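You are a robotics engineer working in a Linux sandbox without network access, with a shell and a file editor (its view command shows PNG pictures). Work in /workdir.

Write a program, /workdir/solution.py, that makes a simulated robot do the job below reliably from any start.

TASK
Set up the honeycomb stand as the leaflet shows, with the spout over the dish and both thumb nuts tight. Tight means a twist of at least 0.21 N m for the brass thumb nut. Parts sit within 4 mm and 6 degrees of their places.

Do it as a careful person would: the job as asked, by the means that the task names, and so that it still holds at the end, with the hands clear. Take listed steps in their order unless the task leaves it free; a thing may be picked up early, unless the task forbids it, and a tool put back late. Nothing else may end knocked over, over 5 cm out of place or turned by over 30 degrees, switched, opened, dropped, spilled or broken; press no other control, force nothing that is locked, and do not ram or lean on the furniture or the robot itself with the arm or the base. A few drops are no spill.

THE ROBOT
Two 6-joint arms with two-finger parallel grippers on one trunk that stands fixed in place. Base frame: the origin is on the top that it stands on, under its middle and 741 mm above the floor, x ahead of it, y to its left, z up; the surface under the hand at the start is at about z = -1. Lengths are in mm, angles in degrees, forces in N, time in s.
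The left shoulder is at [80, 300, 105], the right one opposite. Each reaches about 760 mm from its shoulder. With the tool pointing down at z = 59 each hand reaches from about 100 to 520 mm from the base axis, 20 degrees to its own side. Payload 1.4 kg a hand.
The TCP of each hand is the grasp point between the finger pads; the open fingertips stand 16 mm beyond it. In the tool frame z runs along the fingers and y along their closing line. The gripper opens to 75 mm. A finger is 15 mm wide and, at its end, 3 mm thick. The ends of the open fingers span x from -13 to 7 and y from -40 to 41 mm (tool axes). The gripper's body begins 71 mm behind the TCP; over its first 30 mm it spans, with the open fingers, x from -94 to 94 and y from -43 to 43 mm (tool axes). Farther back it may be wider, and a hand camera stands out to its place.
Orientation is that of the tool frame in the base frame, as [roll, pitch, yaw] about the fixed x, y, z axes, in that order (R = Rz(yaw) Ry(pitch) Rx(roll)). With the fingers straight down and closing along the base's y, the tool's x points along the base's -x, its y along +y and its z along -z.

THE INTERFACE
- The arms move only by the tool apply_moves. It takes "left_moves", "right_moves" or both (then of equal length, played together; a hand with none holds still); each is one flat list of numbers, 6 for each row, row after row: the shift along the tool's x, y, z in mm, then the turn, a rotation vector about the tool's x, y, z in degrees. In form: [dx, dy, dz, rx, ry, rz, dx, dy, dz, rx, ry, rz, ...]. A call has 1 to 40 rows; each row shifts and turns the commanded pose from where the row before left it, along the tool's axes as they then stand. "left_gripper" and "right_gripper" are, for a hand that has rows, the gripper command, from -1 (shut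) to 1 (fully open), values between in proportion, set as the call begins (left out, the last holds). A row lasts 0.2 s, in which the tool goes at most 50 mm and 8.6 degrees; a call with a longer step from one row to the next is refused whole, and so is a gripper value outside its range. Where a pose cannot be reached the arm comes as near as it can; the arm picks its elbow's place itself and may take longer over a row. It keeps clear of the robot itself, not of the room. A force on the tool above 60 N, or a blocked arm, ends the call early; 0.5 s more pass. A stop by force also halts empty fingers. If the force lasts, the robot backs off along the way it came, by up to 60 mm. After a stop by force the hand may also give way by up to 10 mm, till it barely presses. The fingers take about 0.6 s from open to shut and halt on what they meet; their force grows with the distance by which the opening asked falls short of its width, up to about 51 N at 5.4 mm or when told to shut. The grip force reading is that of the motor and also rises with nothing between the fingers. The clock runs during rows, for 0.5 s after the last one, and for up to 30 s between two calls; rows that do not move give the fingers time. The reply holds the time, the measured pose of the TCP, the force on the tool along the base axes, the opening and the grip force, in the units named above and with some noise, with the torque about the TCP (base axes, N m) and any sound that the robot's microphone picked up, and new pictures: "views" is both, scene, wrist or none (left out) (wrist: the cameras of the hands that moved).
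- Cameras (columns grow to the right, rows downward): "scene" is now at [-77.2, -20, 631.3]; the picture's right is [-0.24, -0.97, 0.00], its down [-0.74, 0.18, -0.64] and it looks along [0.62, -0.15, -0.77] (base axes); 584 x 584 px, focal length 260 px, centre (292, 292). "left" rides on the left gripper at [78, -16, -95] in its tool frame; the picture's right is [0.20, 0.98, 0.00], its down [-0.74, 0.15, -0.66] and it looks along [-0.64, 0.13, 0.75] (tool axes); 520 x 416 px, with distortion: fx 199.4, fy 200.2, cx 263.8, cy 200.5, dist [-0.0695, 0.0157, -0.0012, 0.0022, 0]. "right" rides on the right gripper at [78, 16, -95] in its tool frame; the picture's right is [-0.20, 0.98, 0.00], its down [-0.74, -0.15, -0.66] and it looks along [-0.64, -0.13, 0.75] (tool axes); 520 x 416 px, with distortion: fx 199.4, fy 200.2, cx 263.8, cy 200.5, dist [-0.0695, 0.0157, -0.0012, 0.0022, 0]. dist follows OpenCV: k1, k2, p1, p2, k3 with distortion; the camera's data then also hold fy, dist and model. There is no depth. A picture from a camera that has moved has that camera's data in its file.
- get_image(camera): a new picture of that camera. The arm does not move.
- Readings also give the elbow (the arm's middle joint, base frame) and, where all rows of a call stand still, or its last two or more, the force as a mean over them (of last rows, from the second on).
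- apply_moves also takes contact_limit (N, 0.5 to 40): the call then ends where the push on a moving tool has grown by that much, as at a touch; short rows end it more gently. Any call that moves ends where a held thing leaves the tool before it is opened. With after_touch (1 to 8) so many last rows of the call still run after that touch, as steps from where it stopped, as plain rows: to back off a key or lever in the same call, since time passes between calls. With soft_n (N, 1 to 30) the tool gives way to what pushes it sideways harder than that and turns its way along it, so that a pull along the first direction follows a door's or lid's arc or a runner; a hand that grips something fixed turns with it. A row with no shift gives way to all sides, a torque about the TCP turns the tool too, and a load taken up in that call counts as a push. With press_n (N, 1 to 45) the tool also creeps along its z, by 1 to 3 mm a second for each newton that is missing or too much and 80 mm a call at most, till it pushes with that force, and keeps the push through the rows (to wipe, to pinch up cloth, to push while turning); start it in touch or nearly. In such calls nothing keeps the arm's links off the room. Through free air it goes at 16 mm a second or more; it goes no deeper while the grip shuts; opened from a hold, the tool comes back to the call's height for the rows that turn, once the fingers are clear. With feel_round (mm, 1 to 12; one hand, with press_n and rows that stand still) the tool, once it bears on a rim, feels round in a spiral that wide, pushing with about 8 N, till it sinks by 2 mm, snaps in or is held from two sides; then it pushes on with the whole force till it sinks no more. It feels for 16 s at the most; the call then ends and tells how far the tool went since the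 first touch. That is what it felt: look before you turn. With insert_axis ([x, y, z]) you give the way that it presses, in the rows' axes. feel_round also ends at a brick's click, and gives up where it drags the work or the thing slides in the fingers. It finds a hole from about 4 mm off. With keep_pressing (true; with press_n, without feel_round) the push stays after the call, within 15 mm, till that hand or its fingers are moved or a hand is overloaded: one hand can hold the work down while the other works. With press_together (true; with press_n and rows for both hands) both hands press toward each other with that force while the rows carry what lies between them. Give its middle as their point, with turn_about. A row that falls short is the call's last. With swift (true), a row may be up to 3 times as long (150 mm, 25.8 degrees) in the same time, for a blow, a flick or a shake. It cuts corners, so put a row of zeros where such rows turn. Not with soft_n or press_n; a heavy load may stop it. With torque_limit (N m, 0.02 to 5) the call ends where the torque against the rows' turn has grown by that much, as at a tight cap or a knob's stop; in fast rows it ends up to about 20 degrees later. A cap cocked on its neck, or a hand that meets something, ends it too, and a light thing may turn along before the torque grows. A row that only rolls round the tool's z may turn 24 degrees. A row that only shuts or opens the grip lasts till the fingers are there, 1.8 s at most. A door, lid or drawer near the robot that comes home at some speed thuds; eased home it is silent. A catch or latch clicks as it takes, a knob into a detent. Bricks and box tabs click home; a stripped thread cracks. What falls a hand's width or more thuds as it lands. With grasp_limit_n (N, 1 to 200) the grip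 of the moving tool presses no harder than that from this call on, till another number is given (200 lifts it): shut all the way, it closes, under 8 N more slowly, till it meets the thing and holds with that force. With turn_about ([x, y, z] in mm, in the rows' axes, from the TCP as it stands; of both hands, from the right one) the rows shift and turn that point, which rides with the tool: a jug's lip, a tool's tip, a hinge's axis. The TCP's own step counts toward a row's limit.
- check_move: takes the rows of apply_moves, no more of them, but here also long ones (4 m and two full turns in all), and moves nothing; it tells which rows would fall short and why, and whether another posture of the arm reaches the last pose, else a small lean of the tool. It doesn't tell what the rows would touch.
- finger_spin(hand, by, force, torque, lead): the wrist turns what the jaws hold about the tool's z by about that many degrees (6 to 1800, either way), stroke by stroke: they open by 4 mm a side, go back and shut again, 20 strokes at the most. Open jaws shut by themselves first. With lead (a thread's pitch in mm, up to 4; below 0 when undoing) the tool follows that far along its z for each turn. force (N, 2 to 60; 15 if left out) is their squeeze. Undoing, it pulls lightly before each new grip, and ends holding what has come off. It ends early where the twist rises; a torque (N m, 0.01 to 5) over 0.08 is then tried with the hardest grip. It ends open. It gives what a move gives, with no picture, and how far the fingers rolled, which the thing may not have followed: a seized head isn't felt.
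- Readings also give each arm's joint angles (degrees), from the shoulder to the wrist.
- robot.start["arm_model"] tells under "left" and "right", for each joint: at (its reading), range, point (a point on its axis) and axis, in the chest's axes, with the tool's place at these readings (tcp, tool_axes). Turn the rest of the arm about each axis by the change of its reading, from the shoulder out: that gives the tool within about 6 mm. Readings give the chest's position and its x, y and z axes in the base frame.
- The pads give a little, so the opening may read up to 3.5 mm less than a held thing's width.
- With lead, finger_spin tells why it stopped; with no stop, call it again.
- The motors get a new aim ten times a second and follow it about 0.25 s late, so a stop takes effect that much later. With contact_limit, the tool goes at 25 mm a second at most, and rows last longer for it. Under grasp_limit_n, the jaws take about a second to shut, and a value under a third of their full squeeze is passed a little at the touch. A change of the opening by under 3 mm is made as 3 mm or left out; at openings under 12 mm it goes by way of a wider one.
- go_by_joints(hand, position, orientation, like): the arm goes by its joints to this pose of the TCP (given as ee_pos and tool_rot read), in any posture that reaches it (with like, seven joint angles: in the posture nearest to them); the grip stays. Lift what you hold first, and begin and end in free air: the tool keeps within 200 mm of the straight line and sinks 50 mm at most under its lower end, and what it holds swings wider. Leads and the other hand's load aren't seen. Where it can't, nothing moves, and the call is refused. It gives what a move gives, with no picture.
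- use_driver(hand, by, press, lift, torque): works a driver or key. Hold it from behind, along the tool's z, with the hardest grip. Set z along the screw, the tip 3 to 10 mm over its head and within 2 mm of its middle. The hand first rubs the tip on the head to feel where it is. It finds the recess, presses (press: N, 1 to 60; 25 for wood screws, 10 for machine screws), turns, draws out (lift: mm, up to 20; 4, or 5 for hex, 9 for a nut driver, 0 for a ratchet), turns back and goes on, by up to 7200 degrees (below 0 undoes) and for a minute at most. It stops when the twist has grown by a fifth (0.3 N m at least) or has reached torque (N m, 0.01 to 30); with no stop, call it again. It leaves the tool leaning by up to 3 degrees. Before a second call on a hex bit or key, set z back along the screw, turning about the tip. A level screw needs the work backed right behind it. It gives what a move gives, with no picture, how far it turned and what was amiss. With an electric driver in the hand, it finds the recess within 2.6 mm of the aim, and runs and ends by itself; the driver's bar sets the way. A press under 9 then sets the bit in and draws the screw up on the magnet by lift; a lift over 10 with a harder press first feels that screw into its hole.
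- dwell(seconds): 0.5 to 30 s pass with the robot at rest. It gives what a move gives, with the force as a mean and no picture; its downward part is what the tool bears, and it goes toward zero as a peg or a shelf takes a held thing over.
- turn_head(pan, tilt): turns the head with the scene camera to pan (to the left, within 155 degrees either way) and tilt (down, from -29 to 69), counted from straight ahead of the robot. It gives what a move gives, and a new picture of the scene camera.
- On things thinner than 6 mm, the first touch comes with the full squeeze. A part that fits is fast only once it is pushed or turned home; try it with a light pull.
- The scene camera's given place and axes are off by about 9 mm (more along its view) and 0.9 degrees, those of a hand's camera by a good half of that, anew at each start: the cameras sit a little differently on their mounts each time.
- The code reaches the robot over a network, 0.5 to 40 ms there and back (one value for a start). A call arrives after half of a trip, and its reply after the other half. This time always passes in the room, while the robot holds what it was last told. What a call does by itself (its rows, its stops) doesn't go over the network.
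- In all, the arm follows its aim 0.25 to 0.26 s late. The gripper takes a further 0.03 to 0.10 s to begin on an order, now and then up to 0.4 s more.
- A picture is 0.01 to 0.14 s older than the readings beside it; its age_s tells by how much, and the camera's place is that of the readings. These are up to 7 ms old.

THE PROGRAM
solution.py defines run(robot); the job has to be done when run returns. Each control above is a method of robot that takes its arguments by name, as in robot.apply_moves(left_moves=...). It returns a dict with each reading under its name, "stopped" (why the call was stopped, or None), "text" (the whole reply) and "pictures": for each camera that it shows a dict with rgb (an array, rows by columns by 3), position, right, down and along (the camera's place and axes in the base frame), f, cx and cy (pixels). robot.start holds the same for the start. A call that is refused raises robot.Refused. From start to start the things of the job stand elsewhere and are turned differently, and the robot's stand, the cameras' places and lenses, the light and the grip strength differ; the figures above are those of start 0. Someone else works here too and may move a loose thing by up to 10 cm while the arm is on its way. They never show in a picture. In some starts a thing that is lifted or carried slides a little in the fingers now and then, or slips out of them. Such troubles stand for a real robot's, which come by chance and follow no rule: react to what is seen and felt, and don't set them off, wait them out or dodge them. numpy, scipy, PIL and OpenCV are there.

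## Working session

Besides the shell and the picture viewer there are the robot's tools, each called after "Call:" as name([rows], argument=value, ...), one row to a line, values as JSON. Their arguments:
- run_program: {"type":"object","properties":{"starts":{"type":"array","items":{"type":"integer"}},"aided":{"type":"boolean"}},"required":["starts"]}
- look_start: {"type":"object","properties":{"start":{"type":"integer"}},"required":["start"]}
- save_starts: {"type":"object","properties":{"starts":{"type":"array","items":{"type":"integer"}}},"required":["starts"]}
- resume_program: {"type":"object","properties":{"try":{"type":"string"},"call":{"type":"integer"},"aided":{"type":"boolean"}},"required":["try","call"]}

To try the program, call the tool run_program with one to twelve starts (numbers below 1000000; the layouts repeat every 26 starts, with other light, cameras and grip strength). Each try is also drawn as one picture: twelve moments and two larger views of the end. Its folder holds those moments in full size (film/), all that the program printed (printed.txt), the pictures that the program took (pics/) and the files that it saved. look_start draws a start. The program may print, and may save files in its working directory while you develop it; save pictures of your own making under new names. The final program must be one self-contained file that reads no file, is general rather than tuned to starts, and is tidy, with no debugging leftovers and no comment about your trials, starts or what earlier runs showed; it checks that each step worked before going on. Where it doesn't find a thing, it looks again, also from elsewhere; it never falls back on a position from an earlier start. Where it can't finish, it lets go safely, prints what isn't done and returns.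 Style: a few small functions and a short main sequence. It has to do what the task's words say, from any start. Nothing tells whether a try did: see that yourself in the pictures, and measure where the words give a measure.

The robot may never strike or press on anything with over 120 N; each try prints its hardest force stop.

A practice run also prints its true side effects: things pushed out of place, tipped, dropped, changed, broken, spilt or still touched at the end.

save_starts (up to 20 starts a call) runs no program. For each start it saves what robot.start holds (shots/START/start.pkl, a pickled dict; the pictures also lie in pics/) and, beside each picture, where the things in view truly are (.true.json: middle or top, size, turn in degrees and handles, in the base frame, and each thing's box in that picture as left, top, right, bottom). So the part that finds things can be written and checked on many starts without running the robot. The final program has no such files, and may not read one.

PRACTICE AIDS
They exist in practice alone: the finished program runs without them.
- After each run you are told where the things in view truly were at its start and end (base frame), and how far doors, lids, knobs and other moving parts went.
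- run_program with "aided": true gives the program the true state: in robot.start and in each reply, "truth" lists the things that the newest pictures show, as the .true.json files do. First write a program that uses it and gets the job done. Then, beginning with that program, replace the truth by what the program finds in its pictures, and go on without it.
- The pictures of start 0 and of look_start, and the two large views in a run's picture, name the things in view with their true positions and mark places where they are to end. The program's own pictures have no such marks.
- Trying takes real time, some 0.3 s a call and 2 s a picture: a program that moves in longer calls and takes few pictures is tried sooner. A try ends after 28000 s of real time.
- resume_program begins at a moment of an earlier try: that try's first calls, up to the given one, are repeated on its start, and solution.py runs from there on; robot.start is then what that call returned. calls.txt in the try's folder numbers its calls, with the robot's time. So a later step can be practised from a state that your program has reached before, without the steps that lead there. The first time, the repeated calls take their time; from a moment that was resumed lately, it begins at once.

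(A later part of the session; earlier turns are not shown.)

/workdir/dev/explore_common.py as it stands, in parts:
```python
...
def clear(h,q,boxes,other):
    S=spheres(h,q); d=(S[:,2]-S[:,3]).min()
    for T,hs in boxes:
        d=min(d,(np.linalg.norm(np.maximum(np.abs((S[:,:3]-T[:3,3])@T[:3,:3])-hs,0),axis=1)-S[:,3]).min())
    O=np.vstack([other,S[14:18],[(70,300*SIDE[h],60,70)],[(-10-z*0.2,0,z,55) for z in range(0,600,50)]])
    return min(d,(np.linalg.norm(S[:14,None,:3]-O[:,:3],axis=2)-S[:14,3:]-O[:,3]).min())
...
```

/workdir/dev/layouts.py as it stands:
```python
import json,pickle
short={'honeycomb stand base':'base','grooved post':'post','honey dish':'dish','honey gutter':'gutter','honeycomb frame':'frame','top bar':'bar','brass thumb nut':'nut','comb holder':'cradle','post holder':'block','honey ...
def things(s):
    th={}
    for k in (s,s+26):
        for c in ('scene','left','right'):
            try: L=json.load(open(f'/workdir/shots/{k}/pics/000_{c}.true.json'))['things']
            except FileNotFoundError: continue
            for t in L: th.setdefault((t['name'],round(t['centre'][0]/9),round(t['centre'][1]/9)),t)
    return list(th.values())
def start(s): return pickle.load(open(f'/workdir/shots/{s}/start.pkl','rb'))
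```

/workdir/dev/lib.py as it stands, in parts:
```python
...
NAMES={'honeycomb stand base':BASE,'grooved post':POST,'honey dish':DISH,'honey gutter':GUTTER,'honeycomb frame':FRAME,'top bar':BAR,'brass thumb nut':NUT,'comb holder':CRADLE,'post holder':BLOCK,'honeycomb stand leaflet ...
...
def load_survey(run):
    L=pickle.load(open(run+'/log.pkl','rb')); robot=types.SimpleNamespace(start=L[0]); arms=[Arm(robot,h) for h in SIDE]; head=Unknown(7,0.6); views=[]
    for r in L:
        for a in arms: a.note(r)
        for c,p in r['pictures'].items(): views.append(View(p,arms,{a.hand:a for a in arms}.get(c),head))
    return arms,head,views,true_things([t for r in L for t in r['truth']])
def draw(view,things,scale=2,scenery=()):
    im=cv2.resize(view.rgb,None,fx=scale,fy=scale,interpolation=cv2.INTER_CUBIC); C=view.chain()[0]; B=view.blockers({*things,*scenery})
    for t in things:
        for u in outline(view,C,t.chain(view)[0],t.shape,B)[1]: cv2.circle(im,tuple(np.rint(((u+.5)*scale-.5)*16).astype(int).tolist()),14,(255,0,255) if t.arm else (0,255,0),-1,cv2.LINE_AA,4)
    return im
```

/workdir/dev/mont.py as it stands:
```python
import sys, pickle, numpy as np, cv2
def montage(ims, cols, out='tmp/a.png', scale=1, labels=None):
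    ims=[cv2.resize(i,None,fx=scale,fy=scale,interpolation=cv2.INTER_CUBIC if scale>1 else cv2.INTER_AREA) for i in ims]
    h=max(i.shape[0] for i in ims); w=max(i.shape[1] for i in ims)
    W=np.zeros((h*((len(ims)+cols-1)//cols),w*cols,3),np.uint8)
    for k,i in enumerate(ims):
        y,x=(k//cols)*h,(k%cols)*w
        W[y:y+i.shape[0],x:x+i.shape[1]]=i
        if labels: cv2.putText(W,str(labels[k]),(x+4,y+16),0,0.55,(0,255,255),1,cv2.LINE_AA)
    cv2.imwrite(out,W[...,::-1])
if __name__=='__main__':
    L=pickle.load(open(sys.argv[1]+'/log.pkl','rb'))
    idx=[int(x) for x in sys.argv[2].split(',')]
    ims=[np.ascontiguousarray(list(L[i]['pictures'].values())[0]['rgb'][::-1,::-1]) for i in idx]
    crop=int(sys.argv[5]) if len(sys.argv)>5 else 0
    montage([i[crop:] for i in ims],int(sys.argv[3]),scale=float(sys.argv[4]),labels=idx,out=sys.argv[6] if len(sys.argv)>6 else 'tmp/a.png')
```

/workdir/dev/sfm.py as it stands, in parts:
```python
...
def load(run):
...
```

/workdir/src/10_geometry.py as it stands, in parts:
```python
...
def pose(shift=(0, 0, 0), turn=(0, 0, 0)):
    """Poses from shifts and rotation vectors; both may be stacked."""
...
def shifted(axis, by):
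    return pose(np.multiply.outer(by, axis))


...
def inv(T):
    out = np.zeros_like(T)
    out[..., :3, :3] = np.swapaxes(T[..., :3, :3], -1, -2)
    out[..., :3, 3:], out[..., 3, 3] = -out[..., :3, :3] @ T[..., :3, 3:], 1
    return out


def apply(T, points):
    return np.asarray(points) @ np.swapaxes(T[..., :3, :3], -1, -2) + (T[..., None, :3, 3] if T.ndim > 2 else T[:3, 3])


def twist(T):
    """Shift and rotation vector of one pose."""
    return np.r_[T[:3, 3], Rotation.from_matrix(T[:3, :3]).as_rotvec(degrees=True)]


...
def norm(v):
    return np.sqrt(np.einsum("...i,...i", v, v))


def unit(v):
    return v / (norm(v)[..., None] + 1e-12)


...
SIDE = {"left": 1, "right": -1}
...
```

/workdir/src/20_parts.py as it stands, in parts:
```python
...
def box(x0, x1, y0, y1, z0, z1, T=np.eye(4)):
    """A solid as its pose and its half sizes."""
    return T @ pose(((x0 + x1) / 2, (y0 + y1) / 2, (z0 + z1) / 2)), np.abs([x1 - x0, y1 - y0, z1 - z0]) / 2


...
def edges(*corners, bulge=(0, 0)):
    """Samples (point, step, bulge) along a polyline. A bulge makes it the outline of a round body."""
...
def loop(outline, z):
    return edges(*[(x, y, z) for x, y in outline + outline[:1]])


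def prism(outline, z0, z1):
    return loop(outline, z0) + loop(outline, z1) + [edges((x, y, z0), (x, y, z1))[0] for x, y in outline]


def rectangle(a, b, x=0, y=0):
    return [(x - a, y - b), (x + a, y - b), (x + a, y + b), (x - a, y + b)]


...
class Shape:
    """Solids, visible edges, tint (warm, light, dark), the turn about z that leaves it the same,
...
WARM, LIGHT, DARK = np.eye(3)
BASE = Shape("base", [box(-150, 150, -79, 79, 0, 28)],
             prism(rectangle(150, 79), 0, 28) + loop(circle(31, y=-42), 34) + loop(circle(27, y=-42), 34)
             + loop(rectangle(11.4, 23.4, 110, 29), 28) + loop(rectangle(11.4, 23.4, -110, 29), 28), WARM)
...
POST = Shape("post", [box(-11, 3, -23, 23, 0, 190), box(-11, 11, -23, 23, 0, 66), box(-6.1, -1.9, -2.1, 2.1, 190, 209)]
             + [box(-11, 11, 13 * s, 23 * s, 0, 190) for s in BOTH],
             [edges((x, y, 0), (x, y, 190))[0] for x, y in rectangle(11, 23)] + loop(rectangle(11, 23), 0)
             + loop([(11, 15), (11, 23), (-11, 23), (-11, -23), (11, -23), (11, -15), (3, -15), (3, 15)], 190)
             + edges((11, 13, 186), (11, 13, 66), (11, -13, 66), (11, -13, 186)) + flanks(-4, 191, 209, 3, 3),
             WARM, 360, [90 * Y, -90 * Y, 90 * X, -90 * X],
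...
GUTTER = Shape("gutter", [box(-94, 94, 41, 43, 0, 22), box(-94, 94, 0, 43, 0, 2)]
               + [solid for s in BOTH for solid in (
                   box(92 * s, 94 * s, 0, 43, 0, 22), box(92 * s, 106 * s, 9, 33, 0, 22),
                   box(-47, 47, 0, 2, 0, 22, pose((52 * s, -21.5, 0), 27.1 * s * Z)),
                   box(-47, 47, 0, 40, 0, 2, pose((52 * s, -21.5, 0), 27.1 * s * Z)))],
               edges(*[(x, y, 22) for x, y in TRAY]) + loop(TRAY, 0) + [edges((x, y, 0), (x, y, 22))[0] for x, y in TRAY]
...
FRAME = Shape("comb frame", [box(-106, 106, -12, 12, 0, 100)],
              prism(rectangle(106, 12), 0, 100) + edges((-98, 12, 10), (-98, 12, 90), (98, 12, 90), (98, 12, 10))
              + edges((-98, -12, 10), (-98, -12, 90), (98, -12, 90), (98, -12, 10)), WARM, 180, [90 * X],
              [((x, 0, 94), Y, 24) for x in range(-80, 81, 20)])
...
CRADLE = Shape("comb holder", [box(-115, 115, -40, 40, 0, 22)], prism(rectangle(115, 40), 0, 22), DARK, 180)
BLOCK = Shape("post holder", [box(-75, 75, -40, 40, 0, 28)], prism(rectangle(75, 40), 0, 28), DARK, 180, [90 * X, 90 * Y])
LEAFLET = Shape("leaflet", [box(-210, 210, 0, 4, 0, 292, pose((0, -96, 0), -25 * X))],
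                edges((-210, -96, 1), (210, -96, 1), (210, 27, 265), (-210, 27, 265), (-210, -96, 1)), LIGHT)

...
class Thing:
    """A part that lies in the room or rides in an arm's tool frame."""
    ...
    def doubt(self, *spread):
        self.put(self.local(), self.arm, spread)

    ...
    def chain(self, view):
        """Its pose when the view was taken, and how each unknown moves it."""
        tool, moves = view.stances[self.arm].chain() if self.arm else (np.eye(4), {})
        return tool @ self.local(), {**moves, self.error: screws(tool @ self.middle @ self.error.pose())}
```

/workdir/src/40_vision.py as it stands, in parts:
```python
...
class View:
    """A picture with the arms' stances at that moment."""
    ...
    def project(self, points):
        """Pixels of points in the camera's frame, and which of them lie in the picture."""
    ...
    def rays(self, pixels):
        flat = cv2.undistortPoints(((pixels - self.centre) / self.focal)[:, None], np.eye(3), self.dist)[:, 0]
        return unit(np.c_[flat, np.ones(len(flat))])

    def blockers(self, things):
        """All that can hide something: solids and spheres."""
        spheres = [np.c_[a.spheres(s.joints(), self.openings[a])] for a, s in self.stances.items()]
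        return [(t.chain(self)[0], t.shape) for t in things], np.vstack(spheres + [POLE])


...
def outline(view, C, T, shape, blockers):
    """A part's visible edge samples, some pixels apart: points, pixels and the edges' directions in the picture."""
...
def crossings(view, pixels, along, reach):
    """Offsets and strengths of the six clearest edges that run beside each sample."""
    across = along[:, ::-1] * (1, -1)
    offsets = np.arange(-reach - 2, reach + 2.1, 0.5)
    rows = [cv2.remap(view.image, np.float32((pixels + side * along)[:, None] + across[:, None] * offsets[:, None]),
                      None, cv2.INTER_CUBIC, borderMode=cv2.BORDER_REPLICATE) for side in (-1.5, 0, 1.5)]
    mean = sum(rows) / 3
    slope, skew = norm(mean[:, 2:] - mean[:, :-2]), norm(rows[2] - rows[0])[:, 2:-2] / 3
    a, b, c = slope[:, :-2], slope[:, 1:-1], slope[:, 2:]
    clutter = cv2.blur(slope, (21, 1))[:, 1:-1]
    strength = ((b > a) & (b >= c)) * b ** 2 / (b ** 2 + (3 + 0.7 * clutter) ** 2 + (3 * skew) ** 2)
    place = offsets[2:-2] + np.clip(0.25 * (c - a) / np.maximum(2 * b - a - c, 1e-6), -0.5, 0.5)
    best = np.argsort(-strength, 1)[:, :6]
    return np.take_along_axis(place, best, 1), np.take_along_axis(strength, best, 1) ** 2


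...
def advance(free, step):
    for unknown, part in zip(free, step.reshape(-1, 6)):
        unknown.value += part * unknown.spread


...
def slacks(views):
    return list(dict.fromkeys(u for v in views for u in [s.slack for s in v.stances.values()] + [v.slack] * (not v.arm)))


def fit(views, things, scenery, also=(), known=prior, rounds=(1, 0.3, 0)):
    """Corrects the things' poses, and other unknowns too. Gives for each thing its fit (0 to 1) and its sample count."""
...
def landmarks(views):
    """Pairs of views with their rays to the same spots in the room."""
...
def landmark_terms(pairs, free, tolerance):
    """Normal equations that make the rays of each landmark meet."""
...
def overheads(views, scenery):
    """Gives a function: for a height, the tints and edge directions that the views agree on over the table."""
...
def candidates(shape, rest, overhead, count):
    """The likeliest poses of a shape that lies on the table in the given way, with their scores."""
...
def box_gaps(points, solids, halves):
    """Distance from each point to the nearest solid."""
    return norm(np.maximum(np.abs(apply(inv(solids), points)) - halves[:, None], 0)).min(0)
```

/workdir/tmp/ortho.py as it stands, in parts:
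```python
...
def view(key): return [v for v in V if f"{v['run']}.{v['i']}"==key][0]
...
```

View /workdir/tmp/a.png

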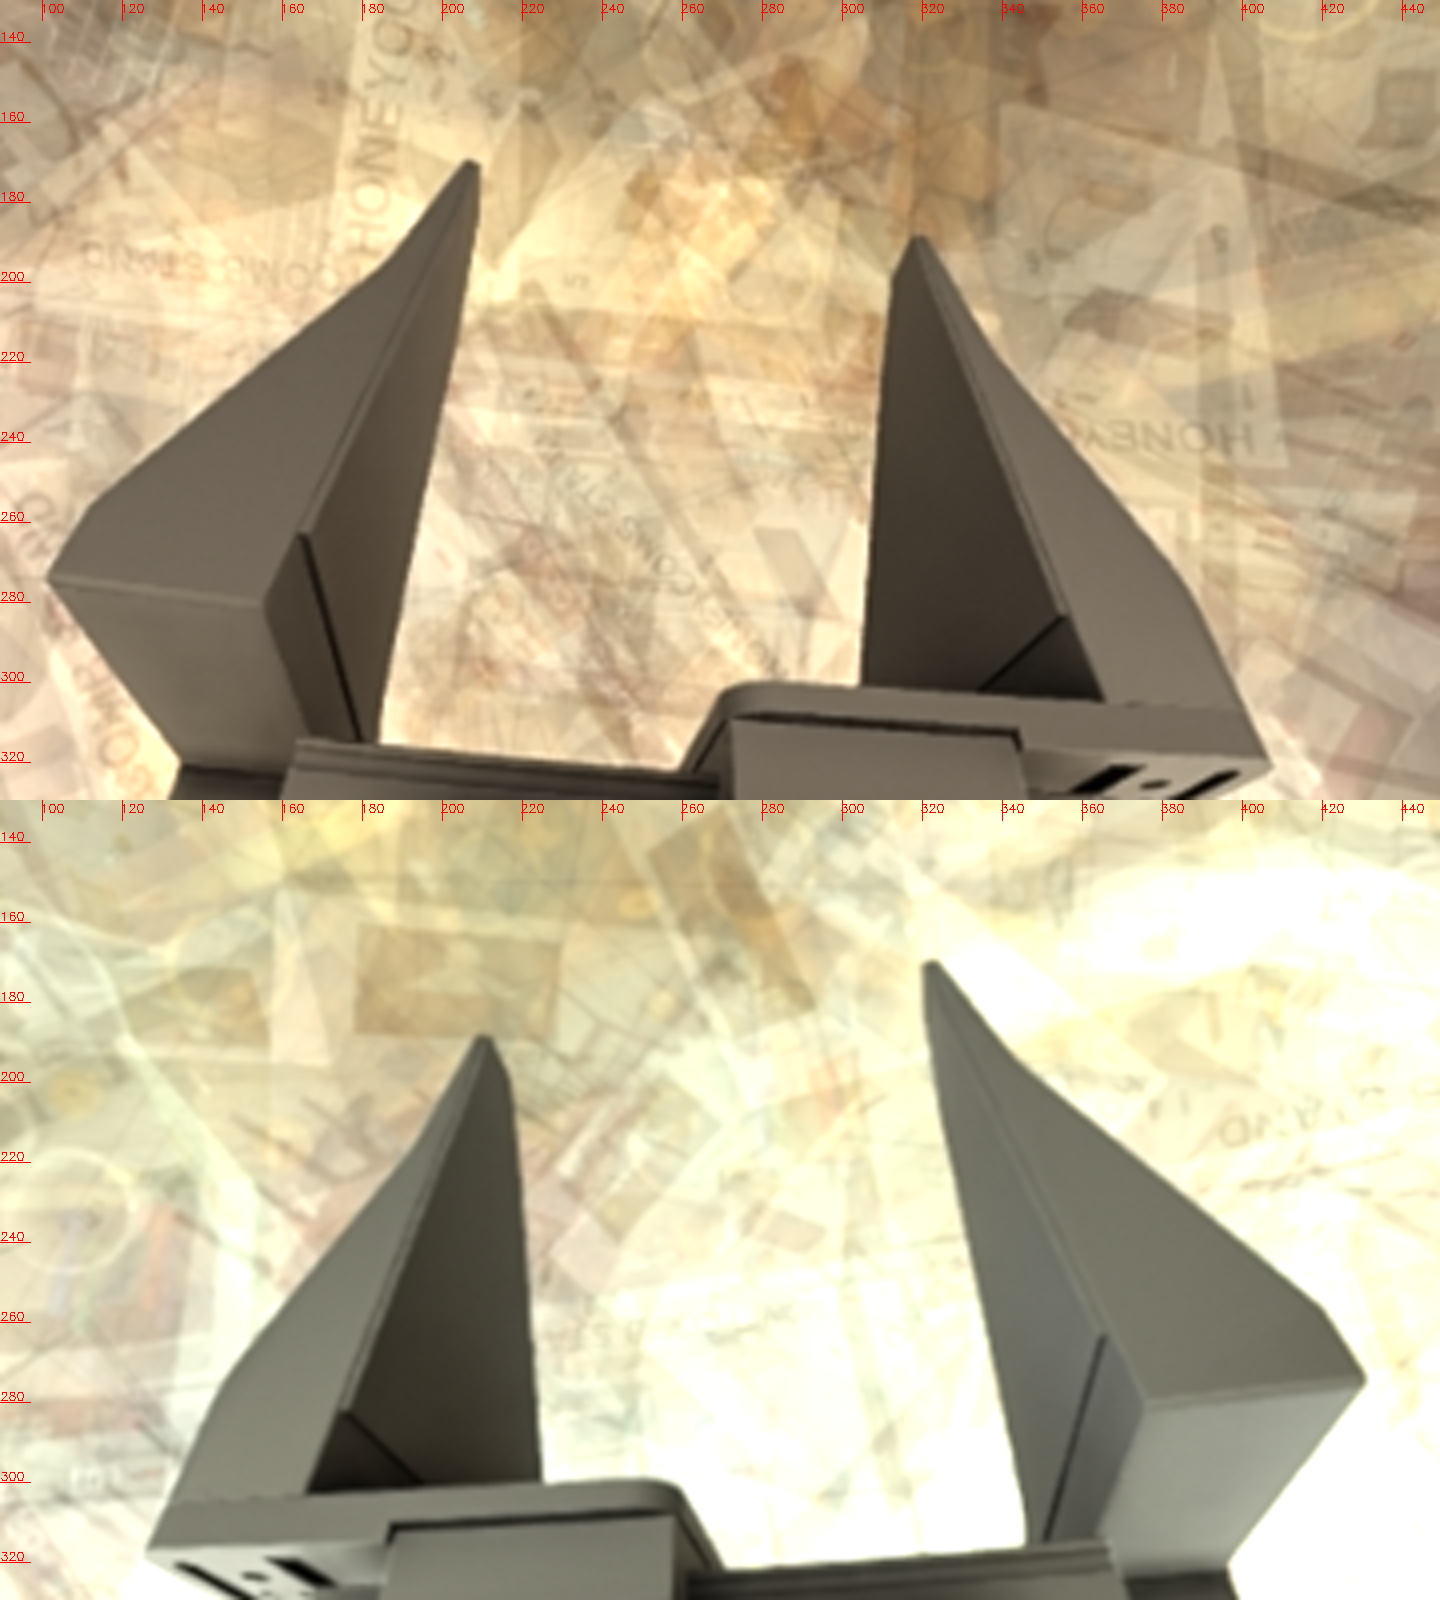

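```bash
cd /workdir; cat > tmp/t.py <<'E'
exec(open('dev/lib.py').read())
out=pickle.load(open('tmp/fingers.pkl','rb'))
P={'left':[(207,171),(319,190),(103,274),(405,321),(270,303)],'right':[(322,171),(210,190),(429,274),(128,317),(258,301)]}
for h in SIDE:
    O=[o for o in out if o[1]==h]; g=lambda o: cv2.Laplacian(cv2.GaussianBlur(np.log(np.float32(o[4].mean(2))+10),(0,0),1.2),-1)
    for o in O[:9]:
        s=[]
        for u,v in P[h]:
            m=cv2.matchTemplate(g(o)[v-44:v+45,u-44:u+45],g(O[0])[v-14:v+15,u-14:u+15],cv2.TM_CCOEFF_NORMED); s+=list(np.array(np.unravel_index(m.argmax(),m.shape))[::-1]-30)
        print(h,o[2],np.array(s),o[5],o[6],round(o[8],1))
E
python tmp/t.py
```

```text
left [-0.15 -4.21 -3.1  -0.24 -0.36 -0.08] [0 0 0 0 0 0 0 0 0 0] [199.4 200.2] [263.3 200. ] 75.1
left [-1.47 -7.06 -1.52  0.17 -0.28 -0.2 ] [ 1  6  2  6 -2 12  6 12  2 13] [199.4 200.2] [263.3 200. ] 74.9
left [ 0.56  4.57  2.66 -0.04 -0.47 -0.42] [ -3 -17   3 -14 -17 -20  12 -11   0 -15] [199.4 200.2] [263.3 200. ] 74.9
left [-4.82 -0.98 -6.75 -0.16 -0.54 -0.33] [ 9 -2  7 -3 17 -8  8 -8 12 -9] [199.4 200.2] [263.3 200. ] 75.1
left [-0.63 -1.56 -0.03 -0.38  0.2   0.19] [ -3  -6   1  -4 -11  -2   8  -1   1   0] [199.4 200.2] [263.3 200. ] 74.9
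left [-0.99  0.42  0.04 -0.09  0.04  0.1 ] [ -1  -8   3  -6 -11  -6  12  -2   4  -3] [199.4 200.2] [263.3 200. ] 75.0
left [-3.6  -0.87  8.96 -0.02 -0.43 -0.06] [  0 -10  12  -6 -26   7  30  17  10  15] [199.4 200.2] [263.3 200. ] 75.0
left [-0.19  0.25 -1.25  0.45 -0.36 -0.24] [ 0 -7  2 -4 -7 -8  8 -2  2 -4] [199.4 200.2] [263.3 200. ] 75.1
left [ 0.55 -2.4   4.47  0.    0.05  0.23] [ -6  -4   2  -3 -26   8  15  10  -1  11] [199.4 200.2] [263.3 200. ] 75.1
right [-0.63 -4.13 -4.   -0.3  -0.12  0.01] [0 0 0 0 0 0 0 0 0 0] [199.4 200.2] [263.3 200. ] 75.1
right [-3.87  0.16 -1.01 -0.05 -0.47 -0.13] [ 7 -7  4 -5 19 -5  2 -2  8 -3] [199.4 200.2] [263.3 200. ] 74.9
right [-2.6  -3.79 -2.86  0.46  0.35  0.29] [ 1  1  0  3  7  3 -2  7  4  6] [199.4 200.2] [263.3 200. ] 74.9
right [ 0.44  3.59  7.91 -0.26 -0.13  0.1 ] [  3 -17  -7 -13  29 -10 -25   0  -5  -3] [199.4 200.2] [263.3 200. ] 75.1
right [ 3.55  3.08  1.89 -0.3   0.   -0.15] [ -4 -13 -10 -11   5 -11 -23  -7 -13  -8] [199.4 200.2] [263.3 200. ] 74.9
right [ 0.4   1.26 -3.5  -0.27 -0.13 -0.09] [ -3  -7  -2  -7  -7 -14  -2 -13  -5 -15] [199.4 200.2] [263.3 200. ] 75.0
right [-3.51  0.42 -9.48 -0.45  0.16  0.2 ] [  0  -7   4  -6  -5 -17  11 -15   6 -17] [199.4 200.2] [263.3 200. ] 75.0
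right [ 3.74  1.87 -6.64 -0.44  0.3   0.03] [ -9  -9  -7  -9 -17 -18  -9 -15 -13 -18] [199.4 200.2] [263.3 200. ] 75.1
right [ 0.84  0.37  3.67 -0.51  0.15  0.03] [  1  -8  -8  -6  20   3 -24   9  -5   9] [199.4 200.2] [263.3 200. ] 75.1
```

```bash
cd /workdir; cat > tmp/t.py <<'E'
exec(open('dev/lib.py').read())
from scipy.optimize import least_squares
out=pickle.load(open('tmp/fingers.pkl','rb'))
V=[View(dict(rgb=o[4],f=199.4,fy=200.2,cx=263.8,cy=200.5,dist=o[7],position=X,right=X,down=Y,along=Z),[]) for o in out]
M0=np.array([o[2] for o in out]); MM=np.array([MOUNT[o[1]] for o in out])
C=MM@pose(M0[:,:3],M0[:,3:])
px=[[(205,170),(209,189),(321,189),(325,170)],[(186,195),(193,216),(337,217),(344,195)],[(112,256),(146,275),(385,275),(420,257)],[(101,273),None,None,(430.5,274)],[(209,171),(212,189),(317,189),(320,171)],[(209,181),(217,199),(312,199),(320,181)]]
P=[]
for p in px:
    f=lambda x: np.concatenate([V[k%2].project(apply(inv(C[k%2]),x*(1,-1 if k<2 else 1,1)))[0]-u for k,u in enumerate(p) if u])
    P.append(least_squares(f,[0,40.,0]).x)
r=V[0].rays(np.array([(185.,308)]))[0]@C[0,:3,:3].T; P.append((C[0,:3,3]+r*(-37.5-C[0,1,3])/r[1])*(1,-1,1)); P=np.array(P); print(P)
SEG=[(0,1),(1,2),(2,3),(4,5),(5,6)]; tt=np.linspace(.15,.85,8)[:,None]
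def pts(P): 
    a=np.vstack([P[i]+tt*(P[j]-P[i]) for i,j in SEG]); d=np.vstack([0*tt+unit(P[j]-P[i]) for i,j in SEG]); return np.r_[a,a*(1,-1,1)],np.r_[d,d*(1,-1,1)]
x=np.r_[P.ravel(),M0.ravel()]; n=P.size
def proj(x,step=0):
    a,d=pts(x[:n].reshape(-1,3)); M=x[n:].reshape(-1,6); return V[0].project(apply(inv(MM@pose(M[:,:3],M[:,3:])),a+step*d))[0]
for reach in(4,3,2):
    uv=proj(x); al=unit(proj(x,.1)-uv); c=[crossings(v,u,a,reach) for v,u,a in zip(V,uv,al)]; off=np.array([k[0][:,0] for k in c]); w=np.array([k[1][:,0] for k in c])>.2
    f=lambda x: np.r_[((((proj(x)-uv)*al[...,::-1]*(1,-1)).sum(-1)-off)*w).ravel()/.3,((x[n:].reshape(-1,6)-M0)/[1,.8,.8,.08,.25,.3]).ravel(),(x[:n]-P.ravel())/3,(x[[13,16,19]]-37.5)/.01]
    x=least_squares(f,x,loss='soft_l1',max_nfev=25).x; e=f(x)[:w.size].reshape(w.shape)*.3; print(np.median(abs(e[w])),w.mean())
print(x[:n].reshape(-1,3)); M=x[n:].reshape(-1,6); print((M-M0).std(0),(M-M0)[::2].mean(0),(M-M0)[1::2].mean(0),M.std(0),M[::2].mean(0),M[1::2].mean(0),sep='\n'); print(np.abs(e).mean(0).reshape(10,8).mean(1))
E
python tmp/t.py
```

```text
[[    1.81    41.82    19.76]
 [    2.27    46.32    -8.04]
 [  -11.06    73.27   -41.92]
 [-1885.56  1190.88   780.4 ]
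 [    2.51    38.5     18.26]
 [   -7.12    38.51    19.  ]
 [  -45.45    37.5    -52.08]]
0.10919751930627797 0.7868055555555555
0.09525236511776342 0.8076388888888889
0.1092479904599507 0.73125
[[    5.83    39.91    14.24]
 [    8.39    43.29   -15.34]
 [   11.44    60.31   -63.71]
 [-1886.16  1179.53   788.82]
 [    2.97    37.5      9.49]
 [   -9.12    37.42    12.8 ]
 [  -51.17    37.52   -50.08]]
[1.08 0.5  0.84 0.15 0.4  0.72]
[ 0.25  0.05 -0.   -0.03 -0.09 -0.67]
[-0.17 -0.08  0.15 -0.    0.09  0.64]
[2.57 3.16 5.4  0.37 0.52 0.77]
[-0.84 -1.07 -0.27  0.06 -0.29 -0.76]
[ 0.12 -0.93 -1.34 -0.19  0.05  0.6 ]
[0.15 0.18 0.05 0.03 0.19 0.14 0.17 0.11 0.09 0.19]
```

```bash
cd /workdir; cat >> src/40_vision.py <<'E'


def overlaps(thing, others):
    core = apply(thing.pose(), 0.7 * thing.shape.edges[::5, :3] + 0.3 * thing.shape.centre)
    return any(box_gaps(core, o.pose() @ o.shape.solids, o.shape.halves).min() == 0 for o in others)


def lying(thing, mm, degrees):
    """Lets a fit shift the thing on its support and turn it about the vertical."""
    upright = np.abs(thing.pose()[2, :3]) > 0.9
    thing.doubt(*np.where(upright, 0.05, mm), *np.where(upright, degrees, 0.02))
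    return thing


def search(shape, rests, views, overhead, scenery, count):
    """The best match for a shape on the table, and how well it fits."""
    best, best_score, best_fit = None, -1, 0
    guesses = sorted((c for rest in rests for c in candidates(shape, rest, overhead, count)), key=lambda c: -c[0])
    for score, T in guesses[:count + 3 * len(rests) - 3]:
        thing = lying(Thing(shape, T), 4, min(450 / norm(shape.corners[..., :2]).max(), 20))
        if score > 0.5 * guesses[0][0] and not overlaps(thing, scenery):
            quality = fit(views, [thing], scenery)[0][0]
            DEBUG.append((score, quality, thing))
            if quality + 0.3 * score > best_score:
                best, best_score, best_fit = thing, quality + 0.3 * score, quality
    return best, best_fit
DEBUG=[]
E
cat > tmp/det.py <<'E'
exec(open('dev/lib.py').read())
def yaw(T): return np.degrees(np.arctan2(T[1,0],T[0,0]))
for run in sys.argv[1:]:
    arms,head,views,truth=load_survey(run); t0=time.time()
    pairs=landmarks(views)
    free=[u for a in arms for u in(a.foot,a.offsets,a.mount)]+[head]+slacks(views)
    for tol in (20,12,8,5,3,2,1.4,1,1,.8): advance(free,np.linalg.solve(*landmark_terms(pairs,free,tol)))
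    things=[]; info=[]
    for group in ([(LEAFLET,3),(BASE,3),(FRAME,3)],[(CRADLE,3),(BLOCK,4),(POST,12)],[(POST,12)],[(BAR,3),(GUTTER,8),(DISH,4),(NUT,4),(NUT,6)]):
        ov=overheads(views,things)
        for sh,n in group:
            DEBUG.clear(); th,q=search(sh,sh.rests if sh is BLOCK else [shifted(Z,6*(sh is FRAME))],views,ov,things,n)
            if th is None: print('none',sh.name); continue
            things.append(th); k=[d[2] for d in DEBUG].index(th)
            others=[d[1] for d in DEBUG if not any(o.shape is sh and norm((o.pose()-d[2].pose())[:3,3])<20 and (sh.period==0 or abs((yaw(o.pose())-yaw(d[2].pose())+sh.period/2)%sh.period-sh.period/2)<6) for o in truth)]
            info.append(f'#{k} s{DEBUG[k][0]:.2f} q{q:.2f}/{max(others,default=0):.2f}')
        if len(group)>1 and group[0][0] is not CRADLE:
            Q,N=fit(views,[lying(t,5,1 if t.shape is not POST else 3) for t in things if t.shape is not LEAFLET],things,free,lambda f:landmark_terms(pairs,f,.8),(0.16,0.16,0,0))
    m=[min([o for o in truth if o.shape is t.shape] or [t],key=lambda o:norm((o.pose()-t.pose())[:3,3])) for t in things]
    cen=lambda L:np.array([apply(t.pose(),t.shape.centre)[:2]@(1,1j) for t in L]); a,b=cen(things),cen(m); ok=(abs(a-b)<25)&[t.shape is not LEAFLET for t in things]
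    r=((b[ok]-b[ok].mean())*np.conj(a[ok]-a[ok].mean())).sum(); sc=abs(r)/(abs(a[ok]-a[ok].mean())**2).sum(); r/=abs(r); e=(a-a[ok].mean())*r+b[ok].mean()-b
    print(run[9:],f'{time.time()-t0:.0f}s sc{sc:.4f}',' | '.join(f"{t.shape.name[-4:]} {abs(d):.1f},{(yaw(t.pose())+np.angle(r,1)-yaw(o.pose())+t.shape.period/2)%max(t.shape.period,1e-9)-t.shape.period/2:.0f} {i}" for t,o,d,i in zip(things,m,e,info) if os.environ.get('ALL') or abs(d)>2+3*(t.shape is LEAFLET) or t.shape in(POST,GUTTER)),flush=True)
    pickle.dump(([u.value for u in free],[(t.shape.name,t.pose()) for t in things]),open('tmp/det_'+run[9:]+'.pkl','wb'))
E
ALL=1 python tmp/det.py runs/008_start2 & ALL=1 python tmp/det.py runs/008_start0; wait
```

```text
start0 27s sc0.9968 flet 225.2,179 #2 s0.69 q0.51/0.51 | base 0.5,0 #0 s0.91 q0.36/0.21 | rame 1.1,-0 #0 s0.71 q0.39/0.00 | lder 170.3,8 #0 s0.53 q0.19/0.19 | lder 114.7,-10 #0 s0.48 q0.07/0.07 | post 0.8,0 #2 s0.43 q0.47/0.36 | post 1.1,0 #0 s0.53 q0.40/0.36 |  bar 0.7,0 #0 s0.97 q0.31/0.24 | tter 0.8,0 #0 s0.47 q0.32/0.20 | dish 1.4,0 #0 s0.57 q0.34/0.04 |  nut 1.4,0 #1 s0.99 q0.40/0.00 |  nut 0.8,0 #0 s1.00 q0.31/0.00
start2 29s sc0.9950 flet 224.1,177 #2 s0.75 q0.48/0.48 | base 0.4,-0 #0 s0.73 q0.28/0.16 | rame 1.5,0 #0 s0.66 q0.36/0.00 | lder 181.8,5 #0 s0.54 q0.15/0.15 | lder 630.6,-1 #4 s0.39 q0.10/0.10 | post 1.2,-0 #0 s0.36 q0.40/0.31 | post 2.2,1 #1 s0.30 q0.34/0.23 |  bar 1.2,0 #0 s0.73 q0.31/0.23 | tter 1.9,-0 #0 s0.42 q0.26/0.20 | dish 2.1,0 #0 s0.60 q0.38/0.04 |  nut 1.1,0 #0 s0.95 q0.32/0.00 |  nut 1.0,0 #0 s0.94 q0.29/0.00
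```

```bash
cd /workdir; cat >> dev/lib.py <<'E'
def load_fitted(run):
    arms,head,views,truth=load_survey(run); vals,th=pickle.load(open('tmp/det_'+run[9:]+'.pkl','rb'))
    for u,v in zip([u for a in arms for u in(a.foot,a.offsets,a.mount)]+[head]+slacks(views),vals): u.value=v
    things=[Thing({s.name:s for s in NAMES.values()}[n],T) for n,T in th]; b=lambda L:[t for t in L if t.shape is BASE][0].pose(); A=b(things)@inv(b(truth))
    return arms,head,views,things,[Thing(t.shape,A@t.pose()) for t in truth]
def crop(view,things,at,size=110,scale=4,scenery=()):
    u,ok=view.project(apply(inv(view.chain()[0]),np.array([at],float))); im=draw(view,things,scale,scenery)
    return cv2.getRectSubPix(im,(size*scale,size*scale),tuple(np.clip(u[0],0,600)*scale))
E
cat > tmp/t.py <<'E'
exec(open('dev/lib.py').read())
arms,head,views,things,truth=load_fitted('runs/008_start0')
ims=[]
for sh,size,sc in((CRADLE,150,3),(BASE,150,3),(LEAFLET,225,2)):
    t=[t for t in truth if t.shape is sh][0]
    n=[len(outline(v,v.chain()[0],t.pose(),sh,v.blockers(truth))[0]) for v in views]
    ims+=[crop(views[i],truth,apply(t.pose(),sh.centre),size,sc) for i in np.argsort(n)[::-1][[0,1,3,5]]]
montage(ims,4,'tmp/a.png')
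E
python tmp/t.py
```

```text
(no output)
```

View /workdir/tmp/a.png

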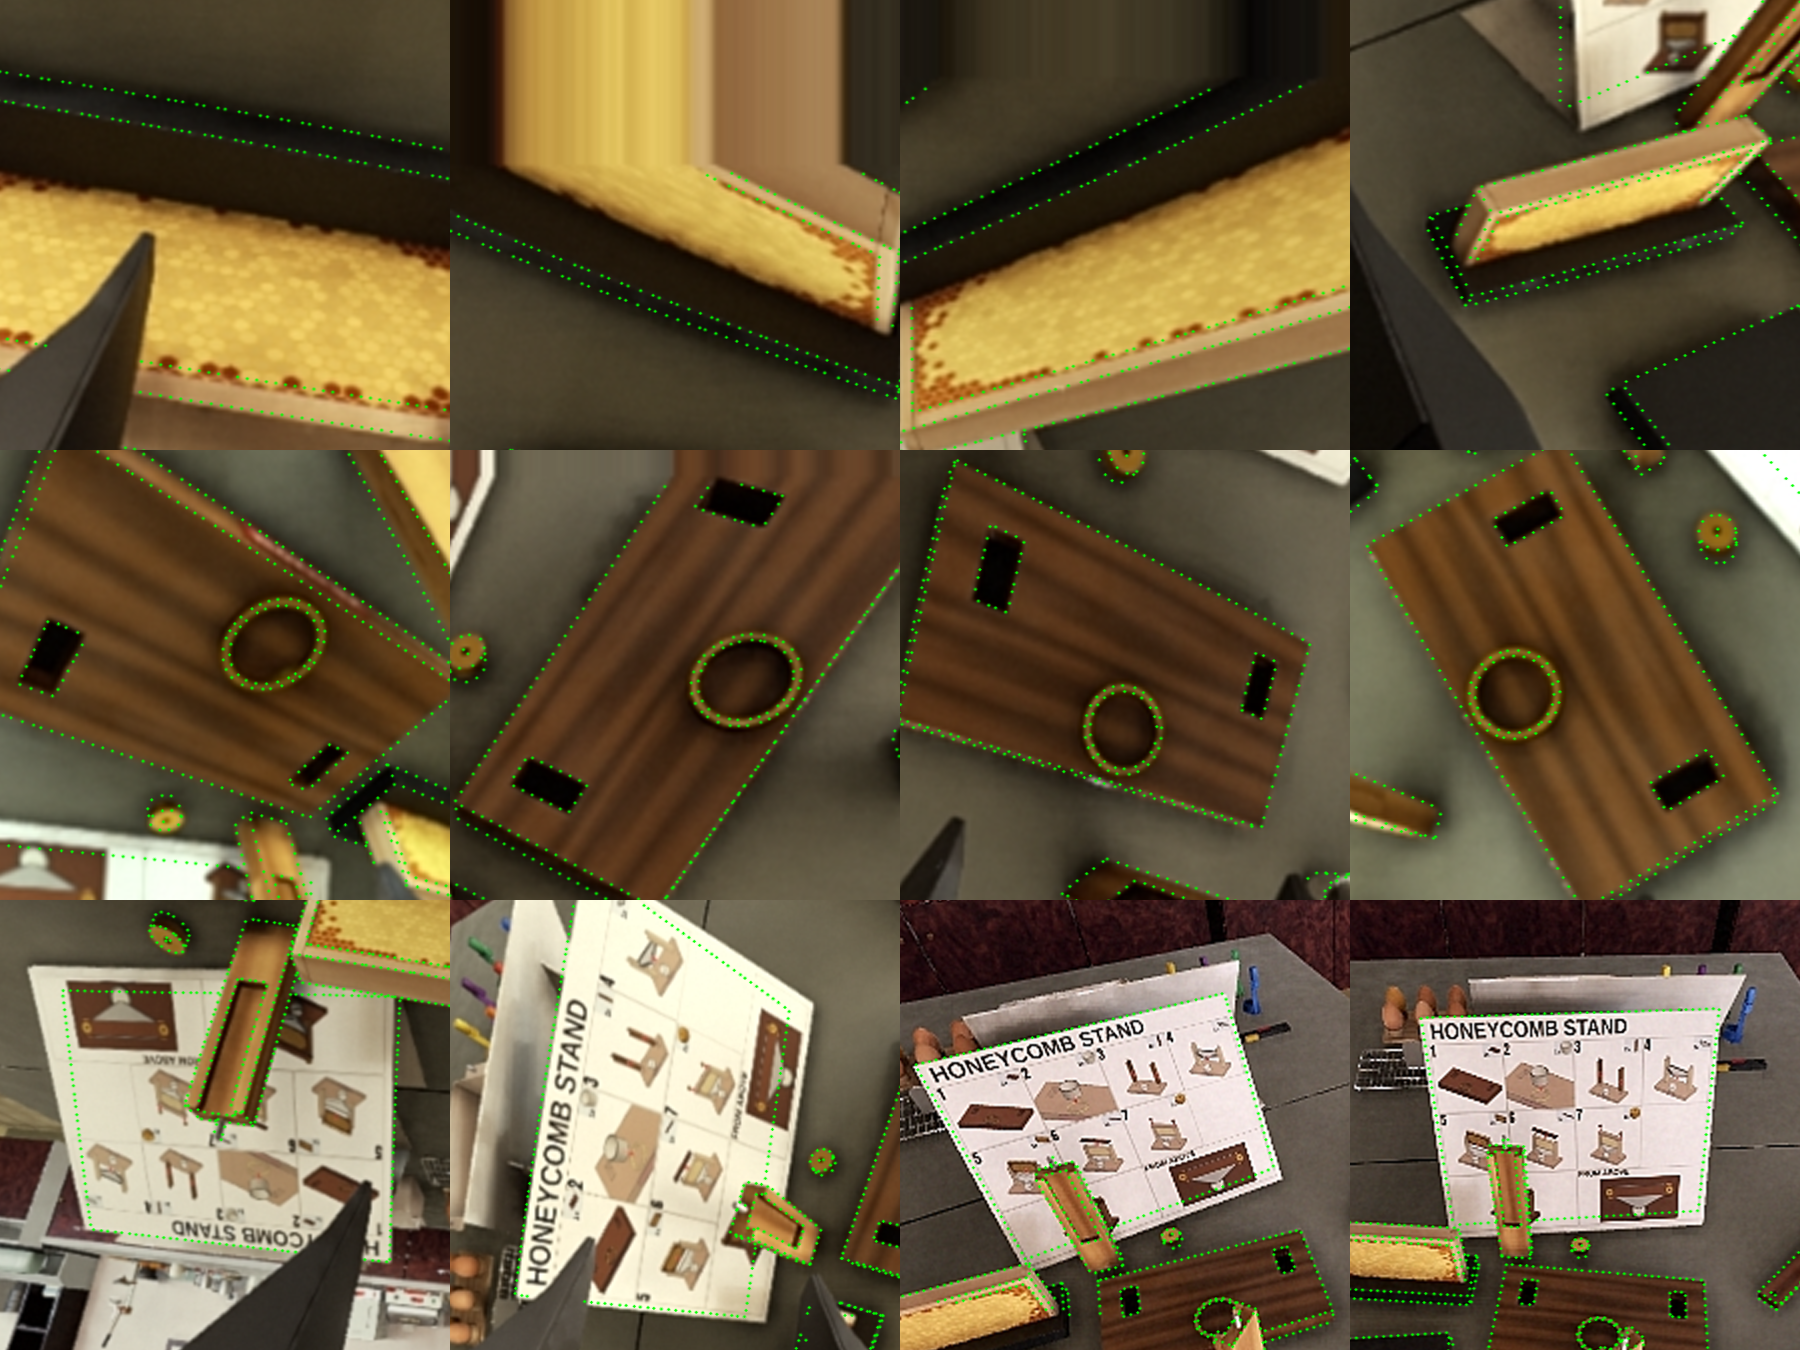

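```bash
cd /workdir; sed -i 's/(3 + 0.7 \* clutter)/(1.2 + 0.8 * clutter)/' src/40_vision.py; cat > tmp/t.py <<'E'
exec(open('dev/lib.py').read())
for run in('runs/008_start0','runs/008_start2'):
  arms,head,views,things,truth=load_fitted(run)
  t=[t for t in truth if t.shape is LEAFLET][0]; rest=[o for o in truth if o is not t]
  for a,b in(((-210,-120,3),(210,-120,3)),((-210,20,265),(210,20,265)),((-210,-120,3),(-210,20,265)),((210,-120,3),(210,20,265))):
    sh=Shape('e',[box(0,.01,0,.01,0,.01,pose(np.add(a,b)/2))],edges(a,b),LIGHT); th=Thing(sh,t.pose()); th.doubt(10,.01)
    print(a,b,fit(views,[th],rest),twist(inv(t.pose())@th.pose())[:3])
  for s in BOTH:
    sh=Shape('p',[box(-40,40,-100,100,0,.01)],loop(rectangle(38,100),0),DARK); th=Thing(sh,pose((62,300*s,15))); th.doubt(10,.5)
    print(fit(views,[th],rest),th.pose()[:3,3],arms[s<0].foot.value[:3])
E
python tmp/t.py
```

```text
(-210, -120, 3) (210, -120, 3) (array([0.71]), array([771])) [-0.81 -7.49 -2.53]
(-210, 20, 265) (210, 20, 265) (array([0.67]), array([646])) [-0.38  1.49  1.5 ]
(-210, -120, 3) (-210, 20, 265) (array([0.68]), array([514])) [-2.87 -1.74  0.9 ]
(210, -120, 3) (210, 20, 265) (array([0.61]), array([523])) [ 0.57 -4.78  2.44]
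(array([0.4]), array([458])) [ 66.63 307.42  -2.18] [ 0.02 -0.2  -1.53]
(array([0.47]), array([477])) [  62.   -291.57    0.63] [21.1  -9.19 -2.56]
(-210, -120, 3) (210, -120, 3) (array([0.8]), array([1037])) [-0.72 -7.06 -1.45]
(-210, 20, 265) (210, 20, 265) (array([0.73]), array([722])) [-0.12  1.82  2.09]
(-210, -120, 3) (-210, 20, 265) (array([0.66]), array([535])) [-2.83 -2.76  1.65]
(210, -120, 3) (210, 20, 265) (array([0.58]), array([645])) [ 0.19 -2.13  4.47]
(array([0.25]), array([407])) [ 66.38 299.76   6.57] [-9.53  1.36  9.06]
(array([0.3]), array([524])) [  63.2  -291.63    9.12] [12.16 -6.13  5.62]
```

```bash
cd /workdir; python - <<'E'
s=open('src/20_parts.py').read()
s=s.replace('''[box(-210, 210, 0, 4, 0, 292, pose((0, -96, 0), -25 * X))],
                edges((-210, -96, 1), (210, -96, 1), (210, 27, 265), (-210, 27, 265), (-210, -96, 1)), LIGHT)''','''[box(-210, 210, 0, 4, 0, 303, pose((0, -127, 1), -29.2 * X))],
                edges((-211, -127, 1), (211, -127, 1), (211, 21, 266), (-211, 21, 266), (-211, -127, 1)), LIGHT)
PLATE = Shape("arm plate", [box(-40, 40, -104, 104, 0, 12)], prism(rectangle(40, 104), 0, 12), DARK)''')
open('src/20_parts.py','w').write(s)
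s=open('tmp/det.py').read()
s=s.replace("things=[]; info=[]","things=[]; info=[]; plates=[Thing(PLATE,a.seat) for a in arms]")
s=s.replace("[(LEAFLET,3),(BASE,3),(FRAME,3)],[(CRADLE,3),(BLOCK,4)","[(LEAFLET,5),(LEAFLET,5),(BASE,3),(FRAME,3)],[(BLOCK,4)").replace("group[0][0] is not CRADLE","group[0][0] is not BLOCK").replace("views,ov,things,n)","views,ov,things+plates,n)").replace("overheads(views,things)","overheads(views,things+plates)")
s=s.replace("        if len(group)>1","            if sh is FRAME: things.append(Thing(CRADLE,shifted(Z,-6)@th.pose())); info.append('')\n        if len(group)>1")
s=s.replace("abs(d)>2+3*(t.shape is LEAFLET) or t.shape in(POST,GUTTER)","abs(d)>2 or t.shape in(POST,GUTTER,LEAFLET)")
open('tmp/det.py','w').write(s)
E
python tmp/det.py runs/008_* runs/009_start{11,12,13} > tmp/o1.txt & python tmp/det.py runs/009_start{19,22,24,33,36,43,57,6,8} > tmp/o2.txt; wait; cat tmp/o1.txt tmp/o2.txt
```

```text
start0 28s sc0.9972 flet 25.3,-0 #3 s0.68 q0.62/0.62 | flet 235.6,179 #1 s0.70 q0.57/0.57 | post 0.6,0 #2 s0.43 q0.50/0.38 | post 0.7,0 #0 s0.53 q0.39/0.35 | tter 0.8,0 #0 s0.47 q0.34/0.18
start2 30s sc0.9958 flet 25.9,-1 #0 s0.79 q0.56/0.56 | flet 25.9,-1 #0 s0.79 q0.56/0.56 | post 1.1,-0 #0 s0.36 q0.43/0.34 | post 1.7,1 #1 s0.29 q0.38/0.15 | tter 1.7,-0 #0 s0.41 q0.29/0.16 | dish 2.1,0 #0 s0.62 q0.40/0.09
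start27 32s sc0.9950 flet 25.3,1 #0 s0.68 q0.59/0.59 | flet 25.3,1 #0 s0.68 q0.59/0.59 | post 1.7,-0 #0 s0.44 q0.45/0.33 | post 1.4,0 #0 s0.41 q0.43/0.33 | tter 2.4,-0 #0 s0.41 q0.33/0.16 |  nut 2.2,0 #0 s0.76 q0.32/0.00
start29 29s sc0.9955 flet 24.8,-0 #1 s0.74 q0.65/0.65 | flet 118.7,180 #0 s0.76 q0.56/0.56 | post 1.6,1 #0 s0.57 q0.41/0.31 | post 1.2,-0 #0 s0.49 q0.42/0.32 | tter 1.9,-0 #0 s0.38 q0.39/0.17
start31 32s sc0.9949 flet 22.5,-0 #0 s0.71 q0.65/0.50 | flet 123.1,180 #0 s0.68 q0.55/0.55 | post 1.6,-0 #1 s0.43 q0.49/0.41 | post 1.9,0 #0 s0.43 q0.44/0.34 | tter 1.5,0 #0 s0.47 q0.37/0.11 | dish 3.5,0 #0 s0.48 q0.31/0.11
start4 31s sc0.9956 flet 254.6,-178 #3 s0.69 q0.52/0.52 | flet 27.5,-0 #1 s0.71 q0.49/0.49 | post 1.6,0 #1 s0.30 q0.42/0.36 | post 1.8,0 #1 s0.30 q0.40/0.34 | tter 1.4,-1 #0 s0.47 q0.24/0.16
start11 31s sc0.9965 flet 27.5,-0 #1 s0.64 q0.41/0.41 | flet 27.5,-0 #1 s0.64 q0.41/0.41 | post 1.3,-0 #1 s0.43 q0.51/0.42 | post 0.8,-1 #0 s0.41 q0.46/0.34 | tter 1.8,0 #0 s0.50 q0.46/0.00 |  nut 2.4,0 #0 s0.87 q0.26/0.00
start12 35s sc0.9962 flet 276.8,173 #0 s0.75 q0.61/0.61 | flet 276.8,173 #0 s0.75 q0.61/0.61 | post 1.4,-0 #0 s0.48 q0.49/0.39 | post 1.3,-0 #0 s0.43 q0.49/0.36 | tter 1.8,0 #0 s0.43 q0.38/0.20 | dish 2.0,0 #0 s0.60 q0.42/0.06
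start13 34s sc0.9958 flet 23.7,-0 #3 s0.71 q0.67/0.67 | flet 237.0,-180 #1 s0.74 q0.64/0.64 | post 1.7,-0 #0 s0.46 q0.43/0.35 | post 0.9,0 #0 s0.42 q0.41/0.35 | tter 1.7,-0 #0 s0.42 q0.34/0.15
start19 30s sc0.9971 flet 27.7,0 #0 s0.67 q0.35/0.35 | flet 28.9,-0 #2 s0.64 q0.38/0.38 | post 1.1,1 #0 s0.46 q0.44/0.39 | post 1.2,1 #1 s0.34 q0.40/0.39 | tter 1.2,0 #0 s0.37 q0.31/0.20 | dish 2.9,0 #0 s0.59 q0.36/0.11
start22 31s sc0.9957 flet 26.1,0 #2 s0.65 q0.50/0.50 | flet 229.3,-180 #1 s0.65 q0.52/0.52 | post 1.7,1 #3 s0.26 q0.48/0.41 | post 0.9,0 #0 s0.35 q0.35/0.29 | tter 2.1,1 #0 s0.42 q0.36/0.20 | dish 2.5,0 #0 s0.65 q0.32/0.04
start24 30s sc0.9952 flet 24.3,0 #0 s0.83 q0.58/0.58 | flet 121.5,-180 #0 s0.81 q0.43/0.43 | post 2.0,1 #2 s0.41 q0.49/0.45 | post 1.3,0 #0 s0.44 q0.34/0.31 | tter 2.1,0 #0 s0.46 q0.33/0.16
start33 33s sc0.9958 flet 229.6,179 #2 s0.68 q0.42/0.42 | flet 111.2,180 #0 s0.69 q0.34/0.34 | post 1.3,0 #1 s0.37 q0.46/0.36 | post 1.3,0 #0 s0.39 q0.44/0.36 | tter 2.9,-0 #0 s0.44 q0.34/0.19
start36 33s sc0.9961 flet 217.8,179 #4 s0.57 q0.31/0.31 | flet 111.2,-179 #1 s0.60 q0.24/0.24 | post 0.5,-0 #0 s0.45 q0.44/0.42 | post 2.3,1 #0 s0.31 q0.46/0.42 | tter 0.2,0 #0 s0.40 q0.33/0.20 | dish 2.1,0 #0 s0.59 q0.30/0.04
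start43 33s sc0.9946 flet 24.1,-1 #0 s0.78 q0.61/0.61 | flet 121.9,179 #1 s0.76 q0.53/0.53 | post 0.5,-0 #0 s0.45 q0.40/0.36 | post 2.4,-0 #0 s0.41 q0.41/0.30 | tter 2.5,-0 #0 s0.39 q0.34/0.19 | dish 2.3,0 #0 s0.63 q0.31/0.00
start57 30s sc0.9956 flet 131.3,-180 #1 s0.60 q0.31/0.31 | flet 20.8,0 #0 s0.62 q0.25/0.16 | post 1.2,-0 #0 s0.45 q0.45/0.39 | post 1.7,0 #0 s0.41 q0.38/0.30 | tter 1.6,-0 #0 s0.48 q0.34/0.00 | dish 3.2,0 #0 s0.53 q0.26/0.08
start6 32s sc0.9954 flet 27.5,0 #0 s0.69 q0.57/0.57 | flet 27.5,0 #0 s0.69 q0.57/0.57 | rame 2.1,0 #0 s0.71 q0.36/0.00 | post 1.5,-0 #2 s0.29 q0.47/0.36 | post 451.7,-105 #5 s0.27 q0.31/0.31 | tter 1.9,-0 #0 s0.45 q0.29/0.15
start8 34s sc0.9965 flet 26.0,-0 #2 s0.65 q0.39/0.39 | flet 26.0,-0 #2 s0.65 q0.39/0.39 | post 1.7,0 #2 s0.33 q0.44/0.35 | post 1.2,1 #0 s0.38 q0.39/0.35 | tter 1.4,0 #0 s0.48 q0.35/0.19
```

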